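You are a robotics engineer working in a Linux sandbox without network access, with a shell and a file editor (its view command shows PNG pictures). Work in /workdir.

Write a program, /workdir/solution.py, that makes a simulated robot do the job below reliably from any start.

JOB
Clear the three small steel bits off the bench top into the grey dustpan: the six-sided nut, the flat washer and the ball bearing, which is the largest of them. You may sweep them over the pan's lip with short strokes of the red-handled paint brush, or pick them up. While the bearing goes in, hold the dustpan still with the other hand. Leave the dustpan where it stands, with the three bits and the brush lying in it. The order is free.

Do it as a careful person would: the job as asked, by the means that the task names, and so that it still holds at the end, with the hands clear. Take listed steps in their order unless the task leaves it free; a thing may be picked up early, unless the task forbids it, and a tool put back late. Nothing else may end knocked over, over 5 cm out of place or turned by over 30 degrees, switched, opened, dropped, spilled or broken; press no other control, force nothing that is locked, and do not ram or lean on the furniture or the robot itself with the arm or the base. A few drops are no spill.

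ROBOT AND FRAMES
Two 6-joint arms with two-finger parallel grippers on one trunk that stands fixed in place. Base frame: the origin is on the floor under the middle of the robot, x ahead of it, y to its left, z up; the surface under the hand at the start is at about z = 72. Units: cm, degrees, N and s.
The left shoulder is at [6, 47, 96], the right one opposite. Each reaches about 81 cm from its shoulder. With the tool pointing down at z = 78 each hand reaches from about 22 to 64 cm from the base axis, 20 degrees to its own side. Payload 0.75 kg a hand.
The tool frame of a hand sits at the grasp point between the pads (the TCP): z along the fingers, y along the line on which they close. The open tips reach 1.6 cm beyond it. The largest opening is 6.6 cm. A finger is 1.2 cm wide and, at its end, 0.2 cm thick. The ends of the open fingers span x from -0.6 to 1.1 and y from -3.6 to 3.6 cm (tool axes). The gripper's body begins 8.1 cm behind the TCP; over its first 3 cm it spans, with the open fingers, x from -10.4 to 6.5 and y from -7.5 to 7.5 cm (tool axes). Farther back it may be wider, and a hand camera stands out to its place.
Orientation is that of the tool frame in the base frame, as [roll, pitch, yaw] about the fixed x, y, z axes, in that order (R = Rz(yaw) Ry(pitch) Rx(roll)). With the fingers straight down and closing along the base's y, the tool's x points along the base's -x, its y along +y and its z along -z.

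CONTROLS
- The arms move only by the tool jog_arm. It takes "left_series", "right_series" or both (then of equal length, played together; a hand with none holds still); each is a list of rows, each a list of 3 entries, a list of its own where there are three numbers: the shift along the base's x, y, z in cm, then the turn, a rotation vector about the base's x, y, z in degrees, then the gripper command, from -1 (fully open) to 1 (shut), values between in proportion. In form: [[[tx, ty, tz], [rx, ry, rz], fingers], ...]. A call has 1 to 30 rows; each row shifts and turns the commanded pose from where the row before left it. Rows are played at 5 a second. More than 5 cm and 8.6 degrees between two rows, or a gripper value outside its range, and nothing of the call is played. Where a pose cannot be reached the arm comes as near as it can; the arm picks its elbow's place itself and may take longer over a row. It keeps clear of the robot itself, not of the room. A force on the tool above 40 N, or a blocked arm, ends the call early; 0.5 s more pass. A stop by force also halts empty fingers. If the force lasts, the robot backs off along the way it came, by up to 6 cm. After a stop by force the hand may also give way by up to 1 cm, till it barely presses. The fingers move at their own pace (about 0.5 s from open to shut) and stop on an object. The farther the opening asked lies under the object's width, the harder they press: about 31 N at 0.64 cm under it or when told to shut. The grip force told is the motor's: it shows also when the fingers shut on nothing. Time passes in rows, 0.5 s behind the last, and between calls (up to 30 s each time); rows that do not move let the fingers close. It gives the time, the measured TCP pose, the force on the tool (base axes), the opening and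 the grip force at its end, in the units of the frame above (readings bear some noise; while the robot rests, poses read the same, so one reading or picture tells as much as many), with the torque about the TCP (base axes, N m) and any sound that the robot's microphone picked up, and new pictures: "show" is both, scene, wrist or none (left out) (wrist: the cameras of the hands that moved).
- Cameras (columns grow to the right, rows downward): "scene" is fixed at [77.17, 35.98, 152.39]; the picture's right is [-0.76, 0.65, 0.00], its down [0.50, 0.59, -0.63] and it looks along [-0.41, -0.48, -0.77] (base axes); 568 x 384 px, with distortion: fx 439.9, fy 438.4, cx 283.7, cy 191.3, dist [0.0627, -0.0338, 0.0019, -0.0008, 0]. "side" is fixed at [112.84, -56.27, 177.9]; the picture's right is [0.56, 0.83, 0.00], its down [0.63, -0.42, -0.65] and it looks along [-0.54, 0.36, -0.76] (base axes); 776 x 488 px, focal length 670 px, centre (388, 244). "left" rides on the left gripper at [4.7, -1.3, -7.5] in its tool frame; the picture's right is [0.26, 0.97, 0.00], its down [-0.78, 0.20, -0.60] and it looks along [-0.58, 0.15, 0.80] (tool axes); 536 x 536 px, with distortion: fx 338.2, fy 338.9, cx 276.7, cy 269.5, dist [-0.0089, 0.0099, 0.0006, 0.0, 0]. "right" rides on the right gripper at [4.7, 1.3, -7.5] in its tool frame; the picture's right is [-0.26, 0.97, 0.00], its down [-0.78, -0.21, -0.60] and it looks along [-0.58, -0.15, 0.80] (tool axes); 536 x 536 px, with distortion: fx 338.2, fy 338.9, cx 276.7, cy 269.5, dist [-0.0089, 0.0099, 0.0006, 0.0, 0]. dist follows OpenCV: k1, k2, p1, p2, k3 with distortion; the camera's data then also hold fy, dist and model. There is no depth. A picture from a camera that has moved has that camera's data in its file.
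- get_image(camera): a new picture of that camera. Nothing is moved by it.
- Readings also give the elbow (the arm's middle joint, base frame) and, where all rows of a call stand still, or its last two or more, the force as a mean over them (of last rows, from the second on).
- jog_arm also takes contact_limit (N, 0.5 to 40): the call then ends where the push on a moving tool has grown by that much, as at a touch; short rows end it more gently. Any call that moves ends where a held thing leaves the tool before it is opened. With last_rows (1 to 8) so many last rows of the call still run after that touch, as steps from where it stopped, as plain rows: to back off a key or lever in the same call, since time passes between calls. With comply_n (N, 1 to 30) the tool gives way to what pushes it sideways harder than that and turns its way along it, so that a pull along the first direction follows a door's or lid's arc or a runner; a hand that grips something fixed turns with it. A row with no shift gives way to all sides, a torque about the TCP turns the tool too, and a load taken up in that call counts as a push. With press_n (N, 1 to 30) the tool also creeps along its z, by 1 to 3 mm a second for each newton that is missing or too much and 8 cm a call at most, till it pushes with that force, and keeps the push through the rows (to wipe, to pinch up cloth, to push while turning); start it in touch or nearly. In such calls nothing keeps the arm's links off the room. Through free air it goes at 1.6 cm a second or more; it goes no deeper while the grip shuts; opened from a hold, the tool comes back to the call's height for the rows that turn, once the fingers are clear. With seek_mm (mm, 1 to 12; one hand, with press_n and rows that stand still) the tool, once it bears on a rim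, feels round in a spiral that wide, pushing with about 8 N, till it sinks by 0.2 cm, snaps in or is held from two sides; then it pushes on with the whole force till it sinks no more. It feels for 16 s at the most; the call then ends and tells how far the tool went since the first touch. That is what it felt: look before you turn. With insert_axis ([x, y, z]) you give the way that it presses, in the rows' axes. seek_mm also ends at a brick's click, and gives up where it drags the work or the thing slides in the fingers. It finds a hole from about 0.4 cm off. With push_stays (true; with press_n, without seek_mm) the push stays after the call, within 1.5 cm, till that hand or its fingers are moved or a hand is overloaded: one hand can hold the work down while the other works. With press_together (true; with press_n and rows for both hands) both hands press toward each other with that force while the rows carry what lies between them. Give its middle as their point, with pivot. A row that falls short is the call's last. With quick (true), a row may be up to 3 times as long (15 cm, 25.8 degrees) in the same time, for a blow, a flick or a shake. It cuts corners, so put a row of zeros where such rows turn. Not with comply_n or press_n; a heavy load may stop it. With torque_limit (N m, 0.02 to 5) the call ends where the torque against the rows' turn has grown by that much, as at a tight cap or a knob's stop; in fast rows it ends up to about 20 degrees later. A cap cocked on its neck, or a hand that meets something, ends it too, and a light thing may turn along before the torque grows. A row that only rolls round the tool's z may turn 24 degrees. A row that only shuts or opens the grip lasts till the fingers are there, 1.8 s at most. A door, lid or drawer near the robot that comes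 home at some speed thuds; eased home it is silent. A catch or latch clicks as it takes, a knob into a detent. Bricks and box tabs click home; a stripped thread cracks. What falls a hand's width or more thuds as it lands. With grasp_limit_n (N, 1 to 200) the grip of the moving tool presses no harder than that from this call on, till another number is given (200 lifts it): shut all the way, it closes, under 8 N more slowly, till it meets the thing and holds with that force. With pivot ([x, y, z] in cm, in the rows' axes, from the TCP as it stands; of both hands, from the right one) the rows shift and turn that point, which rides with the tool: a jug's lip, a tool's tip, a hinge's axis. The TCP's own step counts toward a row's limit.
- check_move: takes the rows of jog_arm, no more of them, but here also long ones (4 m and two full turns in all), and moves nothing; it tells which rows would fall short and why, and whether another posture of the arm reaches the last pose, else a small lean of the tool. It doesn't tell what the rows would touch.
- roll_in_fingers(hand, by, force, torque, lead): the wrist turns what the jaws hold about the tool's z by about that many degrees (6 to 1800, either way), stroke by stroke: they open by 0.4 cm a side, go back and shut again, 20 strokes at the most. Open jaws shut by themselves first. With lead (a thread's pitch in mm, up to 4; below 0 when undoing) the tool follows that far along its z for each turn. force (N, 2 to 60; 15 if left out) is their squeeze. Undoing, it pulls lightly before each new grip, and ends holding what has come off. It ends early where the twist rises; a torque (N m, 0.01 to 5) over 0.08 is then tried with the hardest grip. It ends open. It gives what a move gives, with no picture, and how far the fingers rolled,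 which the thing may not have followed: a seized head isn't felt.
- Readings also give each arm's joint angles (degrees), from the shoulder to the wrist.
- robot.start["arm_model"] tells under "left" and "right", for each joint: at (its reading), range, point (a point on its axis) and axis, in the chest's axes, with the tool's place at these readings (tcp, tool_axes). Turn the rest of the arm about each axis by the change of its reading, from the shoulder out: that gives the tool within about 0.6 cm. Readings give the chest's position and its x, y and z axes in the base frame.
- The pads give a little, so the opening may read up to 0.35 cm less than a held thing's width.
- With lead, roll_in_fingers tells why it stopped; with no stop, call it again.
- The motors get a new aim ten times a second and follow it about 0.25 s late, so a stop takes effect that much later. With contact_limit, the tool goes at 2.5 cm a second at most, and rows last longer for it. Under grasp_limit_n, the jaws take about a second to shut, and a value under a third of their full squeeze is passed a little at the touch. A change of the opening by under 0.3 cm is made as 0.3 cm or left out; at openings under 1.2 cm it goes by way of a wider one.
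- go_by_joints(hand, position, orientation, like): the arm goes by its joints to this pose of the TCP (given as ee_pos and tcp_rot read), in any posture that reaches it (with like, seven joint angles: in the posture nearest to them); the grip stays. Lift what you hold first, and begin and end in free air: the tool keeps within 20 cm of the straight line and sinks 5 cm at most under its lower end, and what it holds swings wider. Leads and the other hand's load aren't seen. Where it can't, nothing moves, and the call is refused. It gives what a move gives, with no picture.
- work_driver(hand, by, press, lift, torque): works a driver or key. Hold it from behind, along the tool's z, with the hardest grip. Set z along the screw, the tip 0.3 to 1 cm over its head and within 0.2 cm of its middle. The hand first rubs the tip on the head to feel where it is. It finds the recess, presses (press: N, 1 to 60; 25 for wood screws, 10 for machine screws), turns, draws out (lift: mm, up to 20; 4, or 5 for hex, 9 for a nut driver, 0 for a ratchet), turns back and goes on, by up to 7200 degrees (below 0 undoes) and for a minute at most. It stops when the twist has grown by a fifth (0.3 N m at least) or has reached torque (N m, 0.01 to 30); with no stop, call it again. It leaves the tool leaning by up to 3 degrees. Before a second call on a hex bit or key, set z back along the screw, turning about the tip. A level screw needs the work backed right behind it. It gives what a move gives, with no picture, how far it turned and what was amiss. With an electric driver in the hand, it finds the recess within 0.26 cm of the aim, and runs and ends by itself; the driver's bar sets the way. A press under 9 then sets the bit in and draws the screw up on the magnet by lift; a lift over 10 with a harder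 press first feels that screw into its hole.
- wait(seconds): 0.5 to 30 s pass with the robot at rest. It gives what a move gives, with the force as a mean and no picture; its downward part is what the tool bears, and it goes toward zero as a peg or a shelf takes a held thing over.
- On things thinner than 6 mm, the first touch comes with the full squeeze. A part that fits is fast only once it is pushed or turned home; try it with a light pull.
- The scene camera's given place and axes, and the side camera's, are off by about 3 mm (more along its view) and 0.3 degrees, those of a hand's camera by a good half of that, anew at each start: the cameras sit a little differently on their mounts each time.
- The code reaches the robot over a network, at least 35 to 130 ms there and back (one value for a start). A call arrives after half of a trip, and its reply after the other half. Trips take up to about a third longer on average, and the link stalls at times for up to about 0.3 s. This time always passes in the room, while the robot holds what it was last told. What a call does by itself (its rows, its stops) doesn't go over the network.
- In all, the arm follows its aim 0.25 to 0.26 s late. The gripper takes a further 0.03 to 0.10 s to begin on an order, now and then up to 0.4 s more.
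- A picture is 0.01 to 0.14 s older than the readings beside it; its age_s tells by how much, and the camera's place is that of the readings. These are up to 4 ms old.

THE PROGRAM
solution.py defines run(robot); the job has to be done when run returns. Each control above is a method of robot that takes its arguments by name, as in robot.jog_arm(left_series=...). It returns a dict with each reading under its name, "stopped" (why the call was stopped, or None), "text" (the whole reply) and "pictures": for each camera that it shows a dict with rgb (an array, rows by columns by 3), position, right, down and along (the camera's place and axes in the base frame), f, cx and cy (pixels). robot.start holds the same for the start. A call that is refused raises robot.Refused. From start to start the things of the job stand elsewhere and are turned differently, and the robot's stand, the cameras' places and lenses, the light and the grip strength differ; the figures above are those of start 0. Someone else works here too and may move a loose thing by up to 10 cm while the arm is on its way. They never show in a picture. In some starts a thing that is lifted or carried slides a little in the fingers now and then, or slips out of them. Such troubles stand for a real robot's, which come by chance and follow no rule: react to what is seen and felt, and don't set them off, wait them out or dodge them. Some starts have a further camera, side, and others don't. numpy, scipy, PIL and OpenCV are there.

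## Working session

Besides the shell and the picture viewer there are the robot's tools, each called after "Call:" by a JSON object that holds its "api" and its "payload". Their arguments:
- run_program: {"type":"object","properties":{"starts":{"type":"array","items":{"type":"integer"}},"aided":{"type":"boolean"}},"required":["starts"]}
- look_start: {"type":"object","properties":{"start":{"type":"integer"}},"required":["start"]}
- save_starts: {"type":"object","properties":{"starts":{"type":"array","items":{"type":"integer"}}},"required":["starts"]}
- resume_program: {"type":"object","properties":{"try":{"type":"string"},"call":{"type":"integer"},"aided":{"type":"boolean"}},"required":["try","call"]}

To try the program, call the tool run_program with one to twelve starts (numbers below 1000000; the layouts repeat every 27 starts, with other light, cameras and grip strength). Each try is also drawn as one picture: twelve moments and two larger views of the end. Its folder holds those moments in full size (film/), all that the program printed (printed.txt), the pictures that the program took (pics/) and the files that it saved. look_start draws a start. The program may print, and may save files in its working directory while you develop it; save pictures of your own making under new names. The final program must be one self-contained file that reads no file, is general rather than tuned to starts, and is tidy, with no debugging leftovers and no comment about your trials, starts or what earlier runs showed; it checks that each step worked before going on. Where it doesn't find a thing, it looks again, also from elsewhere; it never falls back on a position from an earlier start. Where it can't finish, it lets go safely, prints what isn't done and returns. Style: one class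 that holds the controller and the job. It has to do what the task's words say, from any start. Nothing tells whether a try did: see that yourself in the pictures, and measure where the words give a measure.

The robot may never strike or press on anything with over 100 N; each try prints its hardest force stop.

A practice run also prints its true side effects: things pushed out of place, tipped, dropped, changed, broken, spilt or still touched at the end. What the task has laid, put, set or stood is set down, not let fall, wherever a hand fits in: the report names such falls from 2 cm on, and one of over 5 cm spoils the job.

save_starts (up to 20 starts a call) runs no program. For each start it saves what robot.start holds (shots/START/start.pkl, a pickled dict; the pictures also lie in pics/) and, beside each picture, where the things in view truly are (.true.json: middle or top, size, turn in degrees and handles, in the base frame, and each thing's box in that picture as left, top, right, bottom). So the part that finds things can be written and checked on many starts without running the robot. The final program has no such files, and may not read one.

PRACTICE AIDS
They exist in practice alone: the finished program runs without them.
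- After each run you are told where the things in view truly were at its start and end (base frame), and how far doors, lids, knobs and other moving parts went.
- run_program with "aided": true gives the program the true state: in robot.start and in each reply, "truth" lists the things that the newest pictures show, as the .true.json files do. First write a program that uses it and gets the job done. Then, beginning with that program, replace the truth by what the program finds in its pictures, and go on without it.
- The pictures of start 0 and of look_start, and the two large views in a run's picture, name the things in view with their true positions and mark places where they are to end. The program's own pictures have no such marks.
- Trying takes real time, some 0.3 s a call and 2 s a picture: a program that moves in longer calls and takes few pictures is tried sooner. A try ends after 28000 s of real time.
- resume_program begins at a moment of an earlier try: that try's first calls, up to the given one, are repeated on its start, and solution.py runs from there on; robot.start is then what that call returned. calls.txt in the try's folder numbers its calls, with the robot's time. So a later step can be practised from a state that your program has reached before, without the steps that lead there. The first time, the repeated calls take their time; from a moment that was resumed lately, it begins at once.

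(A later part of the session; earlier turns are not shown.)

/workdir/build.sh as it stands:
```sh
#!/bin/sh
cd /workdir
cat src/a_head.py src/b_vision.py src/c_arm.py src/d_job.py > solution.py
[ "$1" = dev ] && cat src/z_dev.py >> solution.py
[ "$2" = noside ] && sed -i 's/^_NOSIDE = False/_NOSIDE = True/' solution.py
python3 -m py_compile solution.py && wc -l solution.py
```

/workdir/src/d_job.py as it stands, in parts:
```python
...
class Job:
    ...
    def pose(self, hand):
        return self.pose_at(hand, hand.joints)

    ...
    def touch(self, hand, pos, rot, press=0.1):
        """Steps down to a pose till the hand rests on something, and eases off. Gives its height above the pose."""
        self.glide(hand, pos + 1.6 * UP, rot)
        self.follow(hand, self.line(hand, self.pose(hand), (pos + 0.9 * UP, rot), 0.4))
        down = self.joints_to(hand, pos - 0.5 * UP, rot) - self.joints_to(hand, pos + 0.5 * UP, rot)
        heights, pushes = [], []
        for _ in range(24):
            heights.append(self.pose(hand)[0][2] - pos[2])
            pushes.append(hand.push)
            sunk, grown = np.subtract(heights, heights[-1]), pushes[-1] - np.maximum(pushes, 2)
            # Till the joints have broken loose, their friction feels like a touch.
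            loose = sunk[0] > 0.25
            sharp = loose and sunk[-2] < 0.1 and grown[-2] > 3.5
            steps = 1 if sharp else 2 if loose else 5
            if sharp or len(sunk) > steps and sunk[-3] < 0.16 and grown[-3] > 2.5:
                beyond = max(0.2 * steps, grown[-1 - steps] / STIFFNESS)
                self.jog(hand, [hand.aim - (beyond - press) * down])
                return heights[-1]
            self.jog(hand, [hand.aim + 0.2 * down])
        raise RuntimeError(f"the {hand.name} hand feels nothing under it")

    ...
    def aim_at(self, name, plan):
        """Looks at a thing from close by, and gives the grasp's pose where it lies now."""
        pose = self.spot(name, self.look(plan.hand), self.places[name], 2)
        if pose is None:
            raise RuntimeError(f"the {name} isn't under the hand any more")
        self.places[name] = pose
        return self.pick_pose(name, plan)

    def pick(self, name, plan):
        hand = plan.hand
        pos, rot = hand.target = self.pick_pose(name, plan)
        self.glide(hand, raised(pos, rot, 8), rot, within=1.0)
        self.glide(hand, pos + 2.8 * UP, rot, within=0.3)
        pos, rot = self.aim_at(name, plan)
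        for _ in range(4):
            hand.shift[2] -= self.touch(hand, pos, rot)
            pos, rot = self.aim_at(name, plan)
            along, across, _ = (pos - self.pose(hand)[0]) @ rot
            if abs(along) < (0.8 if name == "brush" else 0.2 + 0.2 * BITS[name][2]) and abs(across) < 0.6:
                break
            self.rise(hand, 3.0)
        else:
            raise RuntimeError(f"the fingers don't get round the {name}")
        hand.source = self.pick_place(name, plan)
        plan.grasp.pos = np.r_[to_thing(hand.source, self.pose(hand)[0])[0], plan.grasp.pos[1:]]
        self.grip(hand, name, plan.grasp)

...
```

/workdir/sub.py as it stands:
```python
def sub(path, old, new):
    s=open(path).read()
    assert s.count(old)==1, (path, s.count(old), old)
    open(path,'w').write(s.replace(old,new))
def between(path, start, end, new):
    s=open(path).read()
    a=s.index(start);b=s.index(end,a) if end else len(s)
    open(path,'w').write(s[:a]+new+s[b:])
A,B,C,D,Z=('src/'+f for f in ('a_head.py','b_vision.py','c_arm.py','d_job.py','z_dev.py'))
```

Call:
{"api": "run_program", "payload": {"starts": [360555,29403,115123,417332,785926,377900,654946,742933], "aided": true}}

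```text
start 360555: the program ran to its end; ended at 226 s after 179 calls; force stops 0; side effects: none; picture: runs/022_start360555/film.png
truly, at the start (base frame, cm): nut middle [39.1, 24.2, 72.4], turned 164.0 degrees; dustpan middle [38.6, -4.1, 75.2], turned -162.0 degrees; washer middle [44.8, 17.2, 72.1], turned -157.0 degrees; spare bearing middle [32.7, 27.5, 72.5], turned -177.0 degrees; paint brush middle [43.3, -26.0, 72.8], turned 0.0 degrees
truly, at the end (base frame, cm): nut middle [31.4, -1.5, 72.8], turned 159.0 degrees; dustpan middle [38.5, -4.2, 75.2], turned -162.0 degrees; washer middle [28.4, -3.3, 72.5], turned -179.0 degrees; spare bearing middle [28.1, 1.1, 73.0], turned 134.0 degrees; paint brush middle [34.5, -5.6, 73.2], turned -102.0 degrees; burnt copper hank middle [43.8, -44.7, 72.9], turned -55.0 degrees; burnt copper hank middle [44.9, -50.4, 72.9], turned -160.0 degrees; copper scrap tray middle [46.8, -49.0, 73.7], turned -88.0 degrees; burnt copper hank middle [49.2, -46.8, 72.9], turned -102.0 degrees; burnt copper hank middle [48.9, -54.0, 72.9], turned -32.0 degrees; kitchen scale tare button middle [61.7, -55.0, 73.9], slid to -0.0 (shut 0.0, open 0.2); taped screwdriver middle [70.6, 53.2, 72.9], turned 21.0 degrees
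truly, parts that move: kitchen scale tare button slides from 0 (shut) to 2 (open) mm: -0 at the start, -0 to -0 on the way, -0 at the end; pliers handle turns from 0 (shut) to 32 (open) degrees: -0 at the start, -0 to -0 on the way, -0 at the end
The bits and the brush lie in the dustpan.
calls 179 pictures 49 t 225.1

start 29403: the program ran to its end; ended at 337 s after 272 calls; force stops 0; side effects: none; picture: runs/022_start29403/film.png
truly, at the start (base frame, cm): nut middle [53.6, 11.4, 72.4], turned 135.0 degrees; dustpan middle [51.1, -13.4, 75.2], turned -172.0 degrees; washer middle [61.5, 9.1, 72.1], turned -93.0 degrees; spare bearing middle [46.3, 13.4, 72.5], turned -131.0 degrees; paint brush middle [54.0, -34.3, 72.8], turned -171.0 degrees; burnt copper hank middle [57.5, -53.3, 72.9], turned -55.0 degrees; parts drawer middle [46.0, -33.7, 58.6], slid to 0.0 (shut 0.0, open 32.0)
truly, at the end (base frame, cm): nut middle [40.5, -13.9, 72.8], turned -12.0 degrees; dustpan middle [51.1, -13.5, 75.2], turned -172.0 degrees; washer middle [49.7, -19.2, 72.5], turned 62.0 degrees; spare bearing middle [41.4, -8.5, 73.0], turned -94.0 degrees; paint brush middle [46.2, -14.6, 73.2], turned -112.0 degrees; burnt copper hank middle [57.5, -53.3, 72.9], turned -55.0 degrees; parts drawer middle [46.0, -33.7, 58.6], slid to 0.0 (shut 0.0, open 32.0); burnt copper hank middle [58.6, -59.0, 72.9], turned -160.0 degrees; copper scrap tray middle [60.5, -57.6, 73.7], turned -88.0 degrees; burnt copper hank middle [62.9, -55.4, 72.9], turned -102.0 degrees
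truly, parts that move: parts drawer slides from 0 (shut) to 320 (open) mm: 0 at the start, 0 to 0 on the way, 0 at the end; tape drawer slides from 0 (shut) to 320 (open) mm: 0 at the start, 0 to 0 on the way, 0 at the end; tool drawer slides from 0 (shut) to 320 (open) mm: 0 at the start, 0 to 0 on the way, 0 at the end; pliers handle turns from 0 (shut) to 32 (open) degrees: -0 at the start, -0 to -0 on the way, -0 at the end
The bits and the brush lie in the dustpan.
calls 272 pictures 63 t 335.8

start 115123: the program ran to its end; ended at 299 s after 239 calls; force stops 0; side effects: none; picture: runs/022_start115123/film.png
truly, at the start (base frame, cm): nut middle [47.3, 25.4, 72.4], turned -141.0 degrees; dustpan middle [44.1, -1.7, 75.2], turned -81.0 degrees; washer middle [46.6, 29.2, 72.1], turned -45.0 degrees; spare bearing middle [37.5, 22.4, 72.5], turned -113.0 degrees; paint brush middle [52.0, -27.5, 72.8], turned 0.0 degrees; taped screwdriver middle [70.6, 48.2, 72.9], turned 21.0 degrees; pliers handle middle [75.6, 42.9, 73.0], turned to -0.0 degrees (shut 0.0, open 32.0); pliers middle [77.5, 41.4, 73.0], turned 38.0 degrees; burnt copper hank middle [52.5, -46.2, 72.9], turned -55.0 degrees
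truly, at the end (base frame, cm): nut middle [39.8, -2.4, 72.7], turned -20.0 degrees; dustpan middle [44.2, -1.8, 75.2], turned -82.0 degrees; washer middle [42.9, -3.4, 72.5], turned 112.0 degrees; spare bearing middle [37.8, -6.1, 72.9], turned -114.0 degrees; paint brush middle [44.3, -9.1, 73.2], turned 38.0 degrees; burnt copper hank middle [52.5, -46.2, 72.9], turned -55.0 degrees; burnt copper hank middle [53.6, -51.9, 72.9], turned -160.0 degrees; copper scrap tray middle [55.5, -50.5, 73.7], turned -88.0 degrees; burnt copper hank middle [57.9, -48.3, 72.9], turned -102.0 degrees; burnt copper hank middle [57.6, -55.5, 72.9], turned -32.0 degrees; taped screwdriver middle [70.6, 48.2, 72.9], turned 21.0 degrees
truly, parts that move: pliers handle turns from 0 (shut) to 32 (open) degrees: -0 at the start, -0 to -0 on the way, -0 at the end; kitchen scale tare button slides from 0 (shut) to 2 (open) mm: -0 at the start, -0 to -0 on the way, -0 at the end
The bits and the brush lie in the dustpan.
calls 239 pictures 57 t 297.7

start 417332: the program ran to its end; ended at 237 s after 179 calls; force stops 0; side effects: none; picture: runs/022_start417332/film.png
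truly, at the start (base frame, cm): nut middle [32.0, 20.9, 72.4], turned 96.0 degrees; dustpan middle [37.0, -6.1, 75.2], turned 90.0 degrees; washer middle [46.3, 29.5, 72.1], turned 153.0 degrees; spare bearing middle [32.3, 30.1, 72.5], turned -8.0 degrees; paint brush middle [38.3, -28.7, 72.8], turned -179.0 degrees
truly, at the end (base frame, cm): nut middle [27.7, -0.3, 72.8], turned 154.0 degrees; dustpan middle [37.1, -6.0, 75.2], turned 90.0 degrees; washer middle [36.0, 4.5, 72.6], turned 122.0 degrees; spare bearing middle [31.3, 1.9, 73.0], turned -9.0 degrees; paint brush middle [37.4, -1.0, 73.2], turned 31.0 degrees; burnt copper hank middle [43.5, -44.7, 72.9], turned -55.0 degrees; burnt copper hank middle [44.6, -50.4, 72.9], turned -160.0 degrees; copper scrap tray middle [46.5, -49.0, 73.7], turned -88.0 degrees; burnt copper hank middle [48.9, -46.8, 72.9], turned -102.0 degrees; burnt copper hank middle [48.6, -54.0, 72.9], turned -32.0 degrees; parts drawer middle [41.0, -28.7, 58.6], slid to 0.0 (shut 0.0, open 32.0); taped screwdriver middle [70.6, 53.2, 72.9], turned 21.0 degrees
truly, parts that move: parts drawer slides from 0 (shut) to 320 (open) mm: 0 at the start, 0 to 0 on the way, 0 at the end; kitchen scale tare button slides from 0 (shut) to 2 (open) mm: -0 at the start, -0 to -0 on the way, -0 at the end; tape drawer slides from 0 (shut) to 320 (open) mm: 0 at the start, 0 to 0 on the way, 0 at the end; pliers handle turns from 0 (shut) to 32 (open) degrees: -0 at the start, -0 to -0 on the way, -0 at the end
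The bits and the brush lie in the dustpan.
calls 179 pictures 49 t 236.4

start 785926: the program ran to its end; ended at 299 s after 221 calls; force stops 0; side effects: none; picture: runs/022_start785926/film.png
truly, at the start (base frame, cm): nut middle [38.6, 36.2, 72.4], turned -102.0 degrees; dustpan middle [51.2, 6.9, 75.2], turned 7.0 degrees; washer middle [35.1, 26.3, 72.1], turned 76.0 degrees; spare bearing middle [29.6, 31.0, 72.5], turned -20.0 degrees; paint brush middle [55.3, -19.1, 72.8], turned -179.0 degrees; burnt copper hank middle [52.5, -34.1, 72.9], turned -55.0 degrees; taped screwdriver middle [70.6, 53.2, 72.9], turned 21.0 degrees
truly, at the end (base frame, cm): nut middle [54.6, 6.5, 72.8], turned 74.0 degrees; dustpan middle [50.9, 6.9, 75.2], turned 7.0 degrees; washer middle [53.5, 15.5, 72.5], turned -153.0 degrees; spare bearing middle [51.5, 11.4, 72.9], turned -31.0 degrees; paint brush middle [58.8, 7.5, 73.2], turned -85.0 degrees; burnt copper hank middle [52.5, -34.1, 72.9], turned -55.0 degrees; burnt copper hank middle [53.6, -39.8, 72.9], turned -160.0 degrees; copper scrap tray middle [55.5, -38.4, 73.7], turned -88.0 degrees; burnt copper hank middle [57.6, -43.4, 72.9], turned -32.0 degrees; burnt copper hank middle [57.9, -36.2, 72.9], turned -102.0 degrees; taped screwdriver middle [70.6, 53.2, 72.9], turned 21.0 degrees
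truly, parts that move: kitchen scale tare button slides from 0 (shut) to 2 (open) mm: -0 at the start, -0 to -0 on the way, -0 at the end; pliers handle turns from 0 (shut) to 32 (open) degrees: -0 at the start, -0 to -0 on the way, -0 at the end
The bits and the brush lie in the dustpan.
calls 221 pictures 56 t 297.6

start 377900: the program ran to its end; ended at 311 s after 247 calls; force stops 0; side effects: none; picture: runs/022_start377900/film.png
truly, at the start (base frame, cm): nut middle [44.8, 27.8, 72.4], turned 1.0 degrees; dustpan middle [51.1, 11.5, 75.2], turned -5.0 degrees; washer middle [52.8, 39.6, 72.1], turned 34.0 degrees; spare bearing middle [42.5, 34.6, 72.5], turned -19.0 degrees; paint brush middle [43.7, -11.6, 72.8], turned 176.0 degrees; taped screwdriver middle [75.6, 53.2, 72.9], turned 21.0 degrees
truly, at the end (base frame, cm): nut middle [54.2, 19.3, 72.8], turned -113.0 degrees; dustpan middle [51.3, 11.7, 75.2], turned -5.0 degrees; washer middle [53.2, 8.0, 72.5], turned 179.0 degrees; spare bearing middle [52.7, 15.8, 72.9], turned -4.0 degrees; paint brush middle [59.1, 11.3, 73.2], turned -86.0 degrees; burnt copper hank middle [58.6, -36.5, 72.9], turned -160.0 degrees; burnt copper hank middle [57.5, -30.8, 72.9], turned -55.0 degrees; copper scrap tray middle [60.5, -35.1, 73.7], turned -88.0 degrees; burnt copper hank middle [62.6, -40.1, 72.9], turned -32.0 degrees; burnt copper hank middle [62.9, -32.9, 72.9], turned -102.0 degrees
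truly, parts that move: parts drawer slides from 0 (shut) to 320 (open) mm: 0 at the start, 0 to 0 on the way, 0 at the end; tool drawer slides from 0 (shut) to 320 (open) mm: 0 at the start, 0 to 0 on the way, 0 at the end; pliers handle turns from 0 (shut) to 32 (open) degrees: -0 at the start, -0 to -0 on the way, -0 at the end
The bits and the brush lie in the dustpan.
calls 247 pictures 57 t 309.8

start 654946: the program ran to its end; ended at 297 s after 231 calls; force stops 1, the hardest at 40 N; side effects: none; picture: runs/022_start654946/film.png
truly, at the start (base frame, cm): nut middle [52.4, 19.2, 72.4], turned -26.0 degrees; dustpan middle [42.3, -3.9, 75.2], turned 19.0 degrees; washer middle [53.1, 23.2, 72.1], turned 16.0 degrees; spare bearing middle [33.5, 31.3, 72.5], turned -64.0 degrees; paint brush middle [53.3, -29.4, 72.8], turned -15.0 degrees
truly, at the end (base frame, cm): nut middle [44.4, 0.1, 72.8], turned -82.0 degrees; dustpan middle [42.5, -3.7, 75.2], turned 19.0 degrees; washer middle [41.8, 0.9, 72.5], turned -7.0 degrees; spare bearing middle [42.8, 4.9, 72.9], turned -104.0 degrees; paint brush middle [48.3, -2.7, 73.2], turned 78.0 degrees; burnt copper hank middle [54.0, -44.7, 72.9], turned -55.0 degrees; burnt copper hank middle [55.1, -50.4, 72.9], turned -160.0 degrees; copper scrap tray middle [57.0, -49.0, 73.7], turned -88.0 degrees; burnt copper hank middle [59.4, -46.8, 72.9], turned -102.0 degrees; burnt copper hank middle [59.1, -54.0, 72.9], turned -32.0 degrees
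truly, parts that move: parts drawer slides from 0 (shut) to 320 (open) mm: 0 at the start, 0 to 0 on the way, 0 at the end; tape drawer slides from 0 (shut) to 320 (open) mm: 0 at the start, 0 to 0 on the way, 0 at the end; tool drawer slides from 0 (shut) to 320 (open) mm: 0 at the start, 0 to 0 on the way, 0 at the end; kitchen scale tare button slides from 0 (shut) to 2 (open) mm: -0 at the start, -0 to -0 on the way, -0 at the end; pliers handle turns from 0 (shut) to 32 (open) degrees: -0 at the start, -0 to -0 on the way, -0 at the end
Setback: the right hand's move ended early (stopped in row 5 (right hand): the held thing left the tool; the commanded pose is now the measured one).
Setback: the left hand's move ended early (stopped in row 1 (left hand): the force on the tool passed its limit at 40 N (the readings are from after the stop); the commanded pose is now the measured one).
The bits and the brush lie in the dustpan.
calls 231 pictures 56 t 296.2

start 742933: the program ran to its end; ended at 262 s after 196 calls; force stops 0; side effects: none; picture: runs/022_start742933/film.png
truly, at the start (base frame, cm): nut middle [35.6, 40.7, 72.4], turned 89.0 degrees; dustpan middle [36.9, 4.5, 75.2], turned 27.0 degrees; washer middle [47.7, 40.6, 72.1], turned 56.0 degrees; spare bearing middle [37.7, 32.4, 72.5], turned 31.0 degrees; paint brush middle [49.2, -23.2, 72.8], turned 174.0 degrees; taped screwdriver middle [70.6, 58.2, 72.9], turned 21.0 degrees
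truly, at the end (base frame, cm): nut middle [37.6, 16.4, 72.8], turned 65.0 degrees; dustpan middle [37.0, 4.7, 75.2], turned 27.0 degrees; washer middle [36.9, 4.9, 72.5], turned 95.0 degrees; spare bearing middle [35.5, 10.7, 72.9], turned 68.0 degrees; paint brush middle [42.3, 5.6, 73.2], turned 79.0 degrees; burnt copper hank middle [52.5, -33.6, 72.9], turned -55.0 degrees; burnt copper hank middle [53.6, -39.3, 72.9], turned -160.0 degrees; copper scrap tray middle [55.5, -37.9, 73.7], turned -88.0 degrees; burnt copper hank middle [57.6, -42.9, 72.9], turned -32.0 degrees; burnt copper hank middle [57.9, -35.7, 72.9], turned -102.0 degrees
truly, parts that move: parts drawer slides from 0 (shut) to 320 (open) mm: 0 at the start, 0 to 0 on the way, 0 at the end; kitchen scale tare button slides from 0 (shut) to 2 (open) mm: -0 at the start, -0 to -0 on the way, -0 at the end; pliers handle turns from 0 (shut) to 32 (open) degrees: -0 at the start, -0 to -0 on the way, -0 at the end
Setback: the right hand's move ended early (stopped in row 8 (right hand): the held thing left the tool; the commanded pose is now the measured one).
The bits and the brush lie in the dustpan.
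calls 196 pictures 53 t 260.9
```

```bash
cd /workdir && python3 chk.py 022; grep -n -B16 -A3 "TEXT stopped in row 1 " runs/022_start654946/log.txt | grep -v "fit_\|bits " | sed 's/ \+/ /g; s/twist.*//; s/sag \[[^]]*\]//' | cut -c1-170; grep -h "fingers . 0.0" runs/022*/log.txt | sed 's/.*F\[//; s/\].*//' | awk -F, '{printf "%s ", $3}'; echo; grep -n -B22 -A3 "TEXT stopped in row 1 " runs/018_start232/log.txt | grep "look\|plan\|follow"| sed 's/ \+/ /g' | cut -c1-200;  grep -B40 "TEXT stopped in row 1 " runs/022_start654946/log.txt | grep "look\|plan"| sed 's/ \+/ /g' | cut -c1-200
```

```text
022_start29403 L0 pan0.1 hold['1/0.24']  be(9,-6) wa(2,5) nu(11,-1) br(5,0) droop 0 tours 1 touches 12 maxh 0.34
022_start115123 L22 pan0.2 hold['-15/2.15']  be(3,-7) wa(1,-2) nu(-0,-4) br(7,-1) droop 0 tours 1 touches 11 maxh 0.37
022_start360555 L24 pan0.1 hold['1/0.24']  be(8,-8) wa(9,-4) nu(6,-5) br(4,0) droop 4 tours 1 touches 8 maxh 0.41
022_start377900 L8 pan0.3 hold['-4/0.25']  be(1,4) wa(2,-4) nu(2,8) br(8,0) droop 4 tours 1 touches 11 maxh 0.3
022_start417332 L20 pan0.1 hold['-14/2.14']  be(8,6) wa(10,1) nu(6,9) br(5,-0) droop 0 tours 1 touches 8 maxh 0.23
022_start654946 L7 pan0.3 hold['-15/2.16']  be(3,8) wa(1,5) nu(3,3) br(6,-1) droop 0 tours 1 touches 10 maxh 0.22
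022_start742933 L1 pan0.4 hold['-12/2.0']  be(1,6) wa(0,0) nu(6,10) br(5,-2) droop 4 tours 1 touches 9 maxh 0.41
022_start785926 L10 pan0.3 hold['-15/2.15']  be(1,4) wa(4,8) nu(4,-1) br(8,-0) droop 4 tours 1 touches 10 maxh 0.24
320- > touch [call 172 t=233.4]
321- follow l n1 at [52.89 19.75 75.17] miss [-0.05 -0.01 0.03] 0.1  F[-14.3, 6.1, 5.8] w3.96
322- follow l n2 at [52.91 19.89 74.42] miss [-0.03 0.13 -0.02] 0.5  F[-17.4, 7.3, 5.9] w3.96
323- jog [52.94 19.88 74.23] push 4.7 w3.96
324- jog [53.03 19.9 74.08] push 5.1 w3.96
325- jog [53.03 19.9 73.85] push 6.0 w3.96
326- jog [53.04 19.91 73.71] push 6.4 w3.96
327- jog [53.12 19.89 73.67] push 5.6 w3.96
328- jog [53.1 19.9 73.51] push 7.2 w4.0
329- jog [53.13 19.9 73.51] push 10.8 w4.02
330- jog [53.15 19.89 73.51] push 10.6 w4.04
331- touch height -0.03
332- look #28 l z73.9 - shift [ 0.47 -0.21 -0.38] 
334- spot nut near [52.94 19.06 0. ] -> [52.98 19.04 0. ] truth ([52.4, 19.2, 72.4], -26.0, 0)
335- aim_at miss [0.14 0.17 0.05]
336: TEXT stopped in row 1 (left hand): the force on the tool passed its limit at 40 N (the readings are from after the stop); the commanded pose is now the measured one 
337- ! pick the left hand's move ended early (stopped in row 1 (left hand): the force on the tool passed its limit at 40 N (the readings are from after the stop); the com
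338- ! put_away the left hand's move ended early (stopped in row 1 (left hand): the force on the tool passed its limit at 40 N (the readings are from after the stop); the
339- fingers l 5.5 -> 5.52 at [53.02 19.8 73.57] F[-11.4, 4.4, 0.5] 0.0
 9.1  5.1  8.7  10.9  14.5  9.9  0.3  7.4  6.9  9.8  5.4  6.9  5.7  5.1  9.6  6.3  5.2  6.5  3.8  6.9  7.1  6.3  10.9  10.8  7.1  9.8  7.6  5.9  9.1  4.3  0.7  6.0  7.8  5.6  7.8  3.2  8.6  4.8  8.3  5.2  7.0  0.3  4.8  9.4  7.3  12.2  6.7 
326- follow l n2 at [40.94 45.68 76.47] miss [ 0.17 0.01 -0.16] 0.4 sag [ 0.26 0.27 0.61 -0.32 -0.45 0.3 ] F[13.7, 0.1, -10.5] w4.55
328- follow l n1 at [40.6 45.72 75.67] miss [ 0.02 -0.02 0.4 ] 0.3 sag [ 0.08 -0.48 0.61 0.04 -0.07 -0.23] F[2.2, 1.3, 5.6] w4.55
329- follow l n1 at [40.38 45.66 75.18] miss [-0.2 -0.08 -0.09] 0.6 sag [ 0.07 -0.36 0.67 -0.45 0.25 0.39] F[-11.8, -1.4, 5.8] w4.55
330- follow l n1 at [40.55 45.78 75.2 ] miss [-0.03 0.04 -0.07] 0.2 sag [ 0.05 -0.25 0.67 -0.09 0.2 0.03] F[-5.6, -0.5, -7.4] w4.55
331- follow l n2 at [40.7 45.79 74.66] miss [0.12 0.05 0.09] 0.6 sag [ 0.05 -0.42 0.67 0.07 -0.12 0.03] F[-7.8, -0.2, 7.3] w4.55
341- look #28 l z73.6 - shift [ 0.02 -0.16 0.11] twist [-0.55 -1.72 4.27]
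 look #25 l z84.4 reg shift [ 0.11 -0.6 -0.52] twist [ 3.49 -2.23 0.07]
 plan nut left cost 11.3 direct True tilt 20 w1.74 yaw 90 goal [3.3 3.6]
 look #26 l z86.1 reg shift [ 0.47 -0.21 -0.41] twist [ 2.77 -1.64 -0.14]
 look #27 l z76.8 - shift [ 0.47 -0.21 -0.41] twist [ 2.77 -1.64 -0.14]
 look #28 l z73.9 - shift [ 0.47 -0.21 -0.38] twist [ 2.77 -1.64 -0.14]
```

```bash
cd /workdir && awk '$2>235 && $2<248' runs/022_start654946/calls.txt | tr '\n' ';'; grep "TEXT stopped in row 1 " runs/022_start654946/log.txt | cut -c150-500; cat > solution.py <<'EOF'
Z = [0, 0, 0]
def g(w): return 1 - 2 * w / 6.6
def run(robot):
    s = robot.start
    print({k: s[k] for k in s if k in ("left_ee_pos", "left_wrist_force", "left_width", "time_s")})
    for name, ws in (("direct", [0]), ("staged", [3.4, 2.9, 2.4, 1.9, 1.4, 0])):
        out = []
        for limit in (None, 25, 15, 8, 4):
            k = {} if limit is None else dict(contact_limit=limit)
            r = robot.jog_arm(left_series=[[Z, Z, g(w)] for w in ws], **k)
            out.append((limit, (r["stopped"] or "-")[:60][-25:], r["left_wrist_force"], r["left_width"], r["left_ee_pos"][2]))
            robot.jog_arm(left_series=[[Z, Z, g(3.96)]])
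        print(name, out)
EOF
```

```text
174 235.8 s jog_arm;175 236.6 s jog_arm;176 237.4 s jog_arm;177 238.1 s jog_arm;178 238.9 s jog_arm;179 239.7 s jog_arm;180 240.5 s jog_arm;181 241.3 s jog_arm;182 242.1 s jog_arm;183 242.2 s get_image;184 243.1 s jog_arm;185 244.1 s jog_arm;186 246.4 s jog_arm;ow the measured one | time_s: 243.1 / left_ee_pos: [52.81, 19.97, 73.92] / left_tcp_rot: [177.9, -21.3, -89.3] / left_wrist_force: [-4.9, 1.7, 0.1] / left_mean force: [-20.58, 9.01, 11.41] / left_wrist_torque: [-0.03, -0.33, 0.08] / left_width: 3.12 / left_gripper_force: 0.1 / left_joint angles: [22.6, 51.2, 0.0, 74.8, 26.8, 50.5, 96.3]
```

Call:
{"api": "resume_program", "payload": {"try": "022_start654946", "call": 183}}

```text
start 654946: the program ran to its end; ended at 267 s after 20 calls; force stops 0; side effects: none; picture: runs/023_start654946/film.png
truly, at the start (base frame, cm): nut middle [52.4, 19.2, 72.4], turned -26.0 degrees; dustpan middle [42.3, -3.9, 75.2], turned 19.0 degrees; washer middle [53.1, 23.2, 72.1], turned 16.0 degrees; spare bearing middle [33.5, 31.3, 72.5], turned -64.0 degrees; paint brush middle [53.3, -29.4, 72.8], turned -15.0 degrees
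truly, at the end (base frame, cm): nut middle [52.9, 19.0, 72.4], turned -30.0 degrees; dustpan middle [42.5, -3.8, 75.2], turned 19.0 degrees; washer middle [41.8, 0.9, 72.5], turned -7.0 degrees; spare bearing middle [42.8, 4.8, 72.9], turned -104.0 degrees; paint brush middle [48.3, -2.8, 73.2], turned 78.0 degrees; burnt copper hank middle [54.0, -44.7, 72.9], turned -55.0 degrees; burnt copper hank middle [55.1, -50.4, 72.9], turned -160.0 degrees; taped screwdriver middle [75.6, 53.2, 72.9], turned 21.0 degrees; copper scrap tray middle [57.0, -49.0, 73.7], turned -88.0 degrees; burnt copper hank middle [59.4, -46.8, 72.9], turned -102.0 degrees; pliers handle middle [80.6, 47.9, 73.0], turned to -0.0 degrees (shut 0.0, open 32.0); burnt copper hank middle [59.1, -54.0, 72.9], turned -32.0 degrees
truly, parts that move: parts drawer slides from 0 (shut) to 320 (open) mm: 0 at the start, 0 to 0 on the way, 0 at the end; tape drawer slides from 0 (shut) to 320 (open) mm: 0 at the start, 0 to 0 on the way, 0 at the end; tool drawer slides from 0 (shut) to 320 (open) mm: 0 at the start, 0 to 0 on the way, 0 at the end; pliers handle turns from 0 (shut) to 32 (open) degrees: -0 at the start, -0 to -0 on the way, -0 at the end
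{'time_s': 242.2, 'left_ee_pos': [52.69, 20.08, 73.93], 'left_wrist_force': [-18.6, 8.3, 10.1], 'left_width': 4.04}
direct [(None, '-', [-3.7, 1.4, 7.1], 1.56, 73.91), (25, '-', [-1.8, 0.8, 6.8], 1.56, 73.92), (15, '-', [-1.8, 2.3, 5.7], 1.56, 73.91), (8, '-', [-7.9, 3.7, 5.5], 1.56, 73.93), (4, 'orce on the tool changed ', [6.1, -2.4, 0.0], 1.56, 73.94)]
staged [(None, '-', [-6.2, 2.2, 0.2], 1.54, 73.94), (25, '-', [3.2, -0.5, 0.6], 1.54, 73.94), (15, '-', [2.2, -0.8, 0.2], 1.54, 73.93), (8, 'orce on the tool changed ', [-9.1, 3.5, 0.2], 3.42, 73.94), (4, '-', [-6.0, 2.8, 0.0], 1.54, 73.96)]
```

```bash
cd /workdir && python3 - <<'EOF'
from sub import *
sub(D,'''        pos, rot = self.aim_at(name, plan)
        for _ in range(4):
            hand.shift[2] -= self.touch(hand, pos, rot)
''','''        pos, rot = self.aim_at(name, plan)
        for _ in range(4):
            # Only for the flat washer the fingertips have to bear on the bench while they shut.
            hand.shift[2] -= self.touch(hand, pos, rot, press=0.1 if name == "washer" else -0.2)
''')
sub(D,'''        """Steps down to a pose till the hand rests on something, and eases off. Gives its height above the pose."""
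''','''        """Steps down to a pose till the hand rests on something, and gives its height above the pose.

        The hand then eases off, to an aim that lies 'press' below that of the first touch.
        """
''')
EOF
./build.sh dev
```

```text
1448 solution.py
```

Call:
{"api": "run_program", "payload": {"starts": [667104,509874,357847,416696,216080,402755,307613,200901,804528,10082], "aided": true}}

```text
start 667104: the program ran to its end; ended at 239 s after 178 calls; force stops 0; side effects: none; picture: runs/024_start667104/film.png
truly, at the start (base frame, cm): nut middle [33.9, 22.3, 72.4], turned -152.0 degrees; dustpan middle [36.2, -3.6, 75.2], turned -4.0 degrees; washer middle [42.0, 24.3, 72.1], turned -36.0 degrees; spare bearing middle [38.0, 12.8, 72.5], turned 177.0 degrees; paint brush middle [50.1, -24.9, 72.8], turned -11.0 degrees
truly, at the end (base frame, cm): nut middle [36.3, -3.5, 72.7], turned 56.0 degrees; dustpan middle [36.3, -3.3, 75.2], turned -4.0 degrees; washer middle [40.0, 4.8, 72.5], turned -92.0 degrees; spare bearing middle [37.4, 0.9, 72.9], turned -102.0 degrees; paint brush middle [41.1, -4.8, 73.2], turned 56.0 degrees; burnt copper hank middle [45.5, -49.7, 72.9], turned -55.0 degrees; burnt copper hank middle [46.6, -55.4, 72.9], turned -160.0 degrees; copper scrap tray middle [48.5, -54.0, 73.7], turned -88.0 degrees; burnt copper hank middle [50.9, -51.8, 72.9], turned -102.0 degrees; burnt copper hank middle [50.6, -59.0, 72.9], turned -32.0 degrees; taped screwdriver middle [70.6, 48.2, 72.9], turned 21.0 degrees; kitchen scale tare button middle [63.4, -60.0, 73.9], slid to -0.0 (shut 0.0, open 0.2)
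truly, parts that move: kitchen scale tare button slides from 0 (shut) to 2 (open) mm: -0 at the start, -0 to -0 on the way, -0 at the end; pliers handle turns from 0 (shut) to 32 (open) degrees: -0 at the start, -0 to -0 on the way, -0 at the end
The bits and the brush lie in the dustpan.
calls 178 pictures 49 t 237.8

start 509874: the program ran to its end; ended at 295 s after 207 calls; force stops 0; side effects: none; picture: runs/024_start509874/film.png
truly, at the start (base frame, cm): nut middle [28.7, 21.9, 72.4], turned 68.0 degrees; dustpan middle [51.6, 1.8, 75.2], turned 12.0 degrees; washer middle [47.6, 26.0, 72.1], turned -8.0 degrees; spare bearing middle [39.4, 32.8, 72.5], turned -136.0 degrees; paint brush middle [60.7, -23.0, 72.8], turned 170.0 degrees; burnt copper hank middle [52.5, -38.4, 72.9], turned -55.0 degrees
truly, at the end (base frame, cm): nut middle [54.8, 6.7, 72.8], turned -131.0 degrees; dustpan middle [51.5, 1.6, 75.2], turned 11.0 degrees; washer middle [50.9, 8.3, 72.5], turned -149.0 degrees; spare bearing middle [55.1, 10.3, 72.9], turned 5.0 degrees; paint brush middle [58.5, 2.3, 73.3], turned -115.0 degrees; burnt copper hank middle [52.5, -38.4, 72.9], turned -55.0 degrees; burnt copper hank middle [53.6, -44.1, 72.9], turned -160.0 degrees; copper scrap tray middle [55.5, -42.7, 73.7], turned -88.0 degrees; burnt copper hank middle [57.9, -40.5, 72.9], turned -102.0 degrees; burnt copper hank middle [57.6, -47.7, 72.9], turned -32.0 degrees; taped screwdriver middle [70.6, 53.2, 72.9], turned 21.0 degrees
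truly, parts that move: pliers handle turns from 0 (shut) to 32 (open) degrees: -0 at the start, -0 to -0 on the way, -0 at the end; kitchen scale tare button slides from 0 (shut) to 2 (open) mm: -0 at the start, -0 to -0 on the way, -0 at the end
Setback: the brush isn't where it was seen.
The bits and the brush lie in the dustpan.
calls 207 pictures 55 t 294.4

start 357847: the program ran to its end; ended at 305 s after 248 calls; force stops 0; side effects: none; picture: runs/024_start357847/film.png
truly, at the start (base frame, cm): nut middle [37.1, 38.1, 72.4], turned -82.0 degrees; dustpan middle [59.9, 11.6, 75.2], turned 172.0 degrees; washer middle [49.1, 47.8, 72.1], turned 173.0 degrees; spare bearing middle [41.9, 40.9, 72.5], turned -16.0 degrees; paint brush middle [49.3, -12.4, 72.8], turned -16.0 degrees; burnt copper hank middle [57.5, -25.9, 72.9], turned -55.0 degrees; taped screwdriver middle [75.6, 58.2, 72.9], turned 21.0 degrees; burnt copper hank middle [58.6, -31.6, 72.9], turned -160.0 degrees; copper scrap tray middle [60.5, -30.2, 73.7], turned -88.0 degrees
truly, at the end (base frame, cm): nut middle [54.2, 5.6, 72.8], turned 53.0 degrees; dustpan middle [60.2, 12.0, 75.2], turned 172.0 degrees; washer middle [50.1, 15.1, 72.6], turned 144.0 degrees; spare bearing middle [52.3, 21.2, 73.0], turned -93.0 degrees; paint brush middle [53.5, 13.1, 73.3], turned 47.0 degrees; burnt copper hank middle [58.6, -31.6, 72.9], turned -160.0 degrees; burnt copper hank middle [57.5, -25.9, 72.9], turned -55.0 degrees; copper scrap tray middle [60.5, -30.2, 73.7], turned -88.0 degrees; burnt copper hank middle [62.6, -35.2, 72.9], turned -32.0 degrees; burnt copper hank middle [62.9, -28.0, 72.9], turned -102.0 degrees
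truly, parts that move: parts drawer slides from 0 (shut) to 320 (open) mm: 0 at the start, 0 to 0 on the way, 0 at the end; tape drawer slides from 0 (shut) to 320 (open) mm: 0 at the start, 0 to 0 on the way, 0 at the end; tool drawer slides from 0 (shut) to 320 (open) mm: 0 at the start, 0 to 0 on the way, 0 at the end; pliers handle turns from 0 (shut) to 32 (open) degrees: -0 at the start, -0 to -0 on the way, -0 at the end; kitchen scale tare button slides from 0 (shut) to 2 (open) mm: -0 at the start, -0 to -0 on the way, -0 at the end
Setback: the washer isn't under the hand any more.
The bits and the brush lie in the dustpan.
calls 248 pictures 59 t 304.0

start 416696: the program ran to its end; ended at 255 s after 196 calls; force stops 0; side effects: none; picture: runs/024_start416696/film.png
truly, at the start (base frame, cm): nut middle [46.6, 19.2, 72.4], turned 156.0 degrees; dustpan middle [36.1, -3.3, 75.2], turned 79.0 degrees; washer middle [52.6, 19.7, 72.1], turned 125.0 degrees; spare bearing middle [26.4, 28.0, 72.5], turned 91.0 degrees; paint brush middle [61.1, -14.3, 72.8], turned -100.0 degrees; taped screwdriver middle [70.6, 58.2, 72.9], turned 21.0 degrees
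truly, at the end (base frame, cm): nut middle [41.2, -2.1, 72.8], turned 118.0 degrees; dustpan middle [36.3, -3.3, 75.2], turned 80.0 degrees; washer middle [36.8, 7.1, 72.6], turned 96.0 degrees; spare bearing middle [30.3, 5.7, 73.0], turned 122.0 degrees; paint brush middle [40.0, 2.9, 73.2], turned -156.0 degrees; burnt copper hank middle [48.8, -39.7, 72.9], turned -55.0 degrees; burnt copper hank middle [49.9, -45.4, 72.9], turned -160.0 degrees; copper scrap tray middle [51.8, -44.0, 73.7], turned -88.0 degrees; burnt copper hank middle [54.2, -41.8, 72.9], turned -102.0 degrees; burnt copper hank middle [53.9, -49.0, 72.9], turned -32.0 degrees; kitchen scale tare button middle [66.7, -50.0, 73.9], slid to -0.0 (shut 0.0, open 0.2)
truly, parts that move: kitchen scale tare button slides from 0 (shut) to 2 (open) mm: -0 at the start, -0 to -0 on the way, -0 at the end; tape drawer slides from 0 (shut) to 320 (open) mm: 0 at the start, 0 to 0 on the way, 0 at the end; pliers handle turns from 0 (shut) to 32 (open) degrees: -0 at the start, -0 to -0 on the way, -0 at the end
Setback: the nut isn't under the hand any more.
The bits and the brush lie in the dustpan.
calls 196 pictures 52 t 254.0

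start 216080: the program ran to its end; ended at 267 s after 216 calls; force stops 0; side effects: none; picture: runs/024_start216080/film.png
truly, at the start (base frame, cm): nut middle [30.9, 31.8, 72.4], turned -170.0 degrees; dustpan middle [44.7, 9.6, 75.2], turned -20.0 degrees; washer middle [44.6, 37.9, 72.1], turned -97.0 degrees; spare bearing middle [35.5, 42.0, 72.5], turned 138.0 degrees; paint brush middle [59.7, -17.5, 72.8], turned -163.0 degrees
truly, at the end (base frame, cm): nut middle [53.1, 15.5, 72.8], turned 101.0 degrees; dustpan middle [44.7, 9.5, 75.2], turned -21.0 degrees; washer middle [45.2, 9.9, 72.5], turned -72.0 degrees; spare bearing middle [48.7, 13.6, 72.9], turned 176.0 degrees; paint brush middle [51.2, 7.1, 73.3], turned -147.0 degrees; burnt copper hank middle [53.6, -36.8, 72.9], turned -160.0 degrees; burnt copper hank middle [52.5, -31.1, 72.9], turned -55.0 degrees; copper scrap tray middle [55.5, -35.4, 73.7], turned -88.0 degrees; burnt copper hank middle [57.6, -40.4, 72.9], turned -32.0 degrees; burnt copper hank middle [57.9, -33.2, 72.9], turned -102.0 degrees; parts drawer middle [41.0, -28.7, 58.6], slid to 0.0 (shut 0.0, open 32.0); taped screwdriver middle [70.6, 53.2, 72.9], turned 21.0 degrees; kitchen scale tare button middle [70.4, -41.4, 73.9], slid to -0.0 (shut 0.0, open 0.2)
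truly, parts that move: parts drawer slides from 0 (shut) to 320 (open) mm: 0 at the start, 0 to 0 on the way, 0 at the end; kitchen scale tare button slides from 0 (shut) to 2 (open) mm: -0 at the start, -0 to -0 on the way, -0 at the end; tape drawer slides from 0 (shut) to 320 (open) mm: 0 at the start, 0 to 0 on the way, 0 at the end; pliers handle turns from 0 (shut) to 32 (open) degrees: -0 at the start, -0 to -0 on the way, -0 at the end
Setback: the washer isn't under the hand any more.
Setback: the washer isn't where it was seen.
The bits and the brush lie in the dustpan.
calls 216 pictures 58 t 265.6

start 402755: the program ran to its end; ended at 251 s after 183 calls; force stops 0; side effects: none; picture: runs/024_start402755/film.png
truly, at the start (base frame, cm): nut middle [32.1, 24.9, 72.4], turned 131.0 degrees; dustpan middle [42.1, 3.9, 75.2], turned 92.0 degrees; washer middle [44.7, 25.0, 72.1], turned -139.0 degrees; spare bearing middle [36.2, 44.9, 72.5], turned 99.0 degrees; paint brush middle [60.2, -19.3, 72.8], turned 89.0 degrees; taped screwdriver middle [70.6, 48.2, 72.9], turned 21.0 degrees; burnt copper hank middle [52.5, -36.2, 72.9], turned -55.0 degrees
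truly, at the end (base frame, cm): nut middle [47.1, 6.0, 72.8], turned -69.0 degrees; dustpan middle [42.3, 3.9, 75.2], turned 92.0 degrees; washer middle [42.5, 3.4, 72.5], turned -15.0 degrees; spare bearing middle [35.4, 11.5, 73.0], turned 73.0 degrees; paint brush middle [40.8, 10.0, 73.2], turned 33.0 degrees; burnt copper hank middle [52.5, -36.2, 72.9], turned -55.0 degrees; burnt copper hank middle [53.6, -41.9, 72.9], turned -160.0 degrees; copper scrap tray middle [55.5, -40.5, 73.7], turned -88.0 degrees; burnt copper hank middle [57.9, -38.3, 72.9], turned -102.0 degrees; burnt copper hank middle [57.6, -45.5, 72.9], turned -32.0 degrees; taped screwdriver middle [70.6, 48.2, 72.9], turned 21.0 degrees
truly, parts that move: pliers handle turns from 0 (shut) to 32 (open) degrees: -0 at the start, -0 to -0 on the way, -0 at the end; kitchen scale tare button slides from 0 (shut) to 2 (open) mm: -0 at the start, -0 to -0 on the way, -0 at the end
The bits and the brush lie in the dustpan.
calls 183 pictures 49 t 249.9

start 307613: the program ran to its end; ended at 290 s after 229 calls; force stops 0; side effects: none; picture: runs/024_start307613/film.png
truly, at the start (base frame, cm): nut middle [48.8, 27.3, 72.4], turned -100.0 degrees; dustpan middle [48.3, -7.6, 75.2], turned 24.0 degrees; washer middle [52.7, 24.5, 72.1], turned -77.0 degrees; spare bearing middle [47.4, 18.1, 72.5], turned -116.0 degrees; paint brush middle [50.3, -31.7, 72.8], turned -175.0 degrees; tape drawer middle [46.0, 10.6, 58.6], slid to 0.0 (shut 0.0, open 32.0)
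truly, at the end (base frame, cm): nut middle [50.4, -8.0, 72.8], turned 95.0 degrees; dustpan middle [48.5, -7.5, 75.2], turned 24.0 degrees; washer middle [48.4, -2.6, 72.5], turned -93.0 degrees; spare bearing middle [48.1, 1.4, 72.9], turned -142.0 degrees; paint brush middle [53.9, -5.9, 73.2], turned 84.0 degrees; burnt copper hank middle [57.5, -44.0, 72.9], turned -55.0 degrees; burnt copper hank middle [58.6, -49.7, 72.9], turned -160.0 degrees; copper scrap tray middle [60.5, -48.3, 73.7], turned -88.0 degrees; burnt copper hank middle [62.9, -46.1, 72.9], turned -102.0 degrees; burnt copper hank middle [62.6, -53.3, 72.9], turned -32.0 degrees; tool drawer middle [46.0, 54.9, 58.6], slid to 0.0 (shut 0.0, open 32.0)
truly, parts that move: tape drawer slides from 0 (shut) to 320 (open) mm: 0 at the start, 0 to 0 on the way, 0 at the end; parts drawer slides from 0 (shut) to 320 (open) mm: 0 at the start, 0 to 0 on the way, 0 at the end; tool drawer slides from 0 (shut) to 320 (open) mm: 0 at the start, 0 to 0 on the way, 0 at the end; kitchen scale tare button slides from 0 (shut) to 2 (open) mm: -0 at the start, -0 to -0 on the way, -0 at the end; pliers handle turns from 0 (shut) to 32 (open) degrees: -0 at the start, -0 to -0 on the way, -0 at the end
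The bits and the brush lie in the dustpan.
calls 229 pictures 56 t 288.6

start 200901: the program ran to its end; ended at 261 s after 200 calls; force stops 0; side effects: none; picture: runs/024_start200901/film.png
truly, at the start (base frame, cm): nut middle [34.2, 17.2, 72.4], turned -167.0 degrees; dustpan middle [38.5, -0.8, 75.2], turned -169.0 degrees; washer middle [44.7, 23.4, 72.1], turned 129.0 degrees; spare bearing middle [24.4, 23.9, 72.5], turned 60.0 degrees; paint brush middle [43.1, -26.4, 72.8], turned 172.0 degrees
truly, at the end (base frame, cm): nut middle [39.3, -0.4, 72.7], turned -7.0 degrees; dustpan middle [38.4, -0.8, 75.2], turned -169.0 degrees; washer middle [27.5, 7.0, 72.5], turned 78.0 degrees; spare bearing middle [29.7, 3.0, 73.0], turned 72.0 degrees; paint brush middle [33.4, -2.0, 73.2], turned -108.0 degrees; burnt copper hank middle [47.5, -41.0, 72.9], turned -55.0 degrees; burnt copper hank middle [48.6, -46.7, 72.9], turned -160.0 degrees; copper scrap tray middle [50.5, -45.3, 73.7], turned -88.0 degrees; burnt copper hank middle [52.9, -43.1, 72.9], turned -102.0 degrees; burnt copper hank middle [52.6, -50.3, 72.9], turned -32.0 degrees; taped screwdriver middle [65.6, 48.2, 72.9], turned 21.0 degrees; kitchen scale tare button middle [65.4, -51.3, 73.9], slid to -0.0 (shut 0.0, open 0.2)
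truly, parts that move: kitchen scale tare button slides from 0 (shut) to 2 (open) mm: -0 at the start, -0 to -0 on the way, -0 at the end; pliers handle turns from 0 (shut) to 32 (open) degrees: -0 at the start, -0 to -0 on the way, -0 at the end
Setback: the nut isn't under the hand any more.
The bits and the brush lie in the dustpan.
calls 200 pictures 52 t 259.5

start 804528: the program ran to its end; ended at 259 s after 216 calls; force stops 0; side effects: none; picture: runs/024_start804528/film.png
truly, at the start (base frame, cm): nut middle [35.4, 24.5, 72.4], turned 58.0 degrees; dustpan middle [45.9, -0.3, 75.2], turned 172.0 degrees; washer middle [45.5, 27.5, 72.1], turned -135.0 degrees; spare bearing middle [38.3, 34.7, 72.5], turned 134.0 degrees; paint brush middle [53.2, -28.7, 72.8], turned 10.0 degrees
truly, at the end (base frame, cm): nut middle [36.3, 5.1, 72.8], turned 44.0 degrees; dustpan middle [45.8, -0.5, 75.2], turned 172.0 degrees; washer middle [37.3, 2.5, 72.5], turned -140.0 degrees; spare bearing middle [39.4, 8.5, 73.0], turned 46.0 degrees; paint brush middle [39.9, -1.0, 73.2], turned 52.0 degrees; burnt copper hank middle [48.7, -44.7, 72.9], turned -55.0 degrees; burnt copper hank middle [49.8, -50.4, 72.9], turned -160.0 degrees; copper scrap tray middle [51.7, -49.0, 73.7], turned -88.0 degrees; burnt copper hank middle [54.1, -46.8, 72.9], turned -102.0 degrees; burnt copper hank middle [53.8, -54.0, 72.9], turned -32.0 degrees; taped screwdriver middle [70.6, 53.2, 72.9], turned 21.0 degrees; kitchen scale tare button middle [66.6, -55.0, 73.9], slid to -0.0 (shut 0.0, open 0.2)
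truly, parts that move: kitchen scale tare button slides from 0 (shut) to 2 (open) mm: -0 at the start, -0 to -0 on the way, -0 at the end; pliers handle turns from 0 (shut) to 32 (open) degrees: -0 at the start, -0 to -0 on the way, -0 at the end
Setback: the right hand's move ended early (stopped in row 10 (right hand): the held thing left the tool; the commanded pose is now the measured one).
Setback: the nut isn't under the hand any more.
The bits and the brush lie in the dustpan.
calls 216 pictures 60 t 257.9

start 10082: the program ran to its end; ended at 265 s after 205 calls; force stops 0; side effects: none; picture: runs/024_start10082/film.png
truly, at the start (base frame, cm): nut middle [59.3, 24.4, 72.4], turned -85.0 degrees; dustpan middle [53.0, 6.4, 75.2], turned 169.0 degrees; washer middle [56.8, 26.0, 72.1], turned -15.0 degrees; spare bearing middle [29.3, 24.3, 72.5], turned 90.0 degrees; paint brush middle [65.0, -18.9, 72.8], turned -177.0 degrees; tape drawer middle [46.0, 20.6, 58.6], slid to 0.0 (shut 0.0, open 32.0)
truly, at the end (base frame, cm): nut middle [49.4, -0.9, 72.8], turned -95.0 degrees; dustpan middle [53.0, 6.8, 75.2], turned 169.0 degrees; washer middle [43.0, 9.8, 72.6], turned -26.0 degrees; spare bearing middle [46.9, 14.2, 73.0], turned 159.0 degrees; paint brush middle [48.4, 7.3, 73.2], turned -140.0 degrees; burnt copper hank middle [57.5, -35.6, 72.9], turned -55.0 degrees; burnt copper hank middle [58.6, -41.3, 72.9], turned -160.0 degrees; copper scrap tray middle [60.5, -39.9, 73.7], turned -88.0 degrees; burnt copper hank middle [62.9, -37.7, 72.9], turned -102.0 degrees; burnt copper hank middle [62.6, -44.9, 72.9], turned -32.0 degrees
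truly, parts that move: tape drawer slides from 0 (shut) to 320 (open) mm: 0 at the start, 0 to 0 on the way, 0 at the end; parts drawer slides from 0 (shut) to 320 (open) mm: 0 at the start, 0 to 0 on the way, 0 at the end; kitchen scale tare button slides from 0 (shut) to 2 (open) mm: -0 at the start, -0 to -0 on the way, -0 at the end; pliers handle turns from 0 (shut) to 32 (open) degrees: -0 at the start, -0 to -0 on the way, -0 at the end
Setback: the nut isn't under the hand any more.
The bits and the brush lie in the dustpan.
calls 205 pictures 52 t 264.4
```

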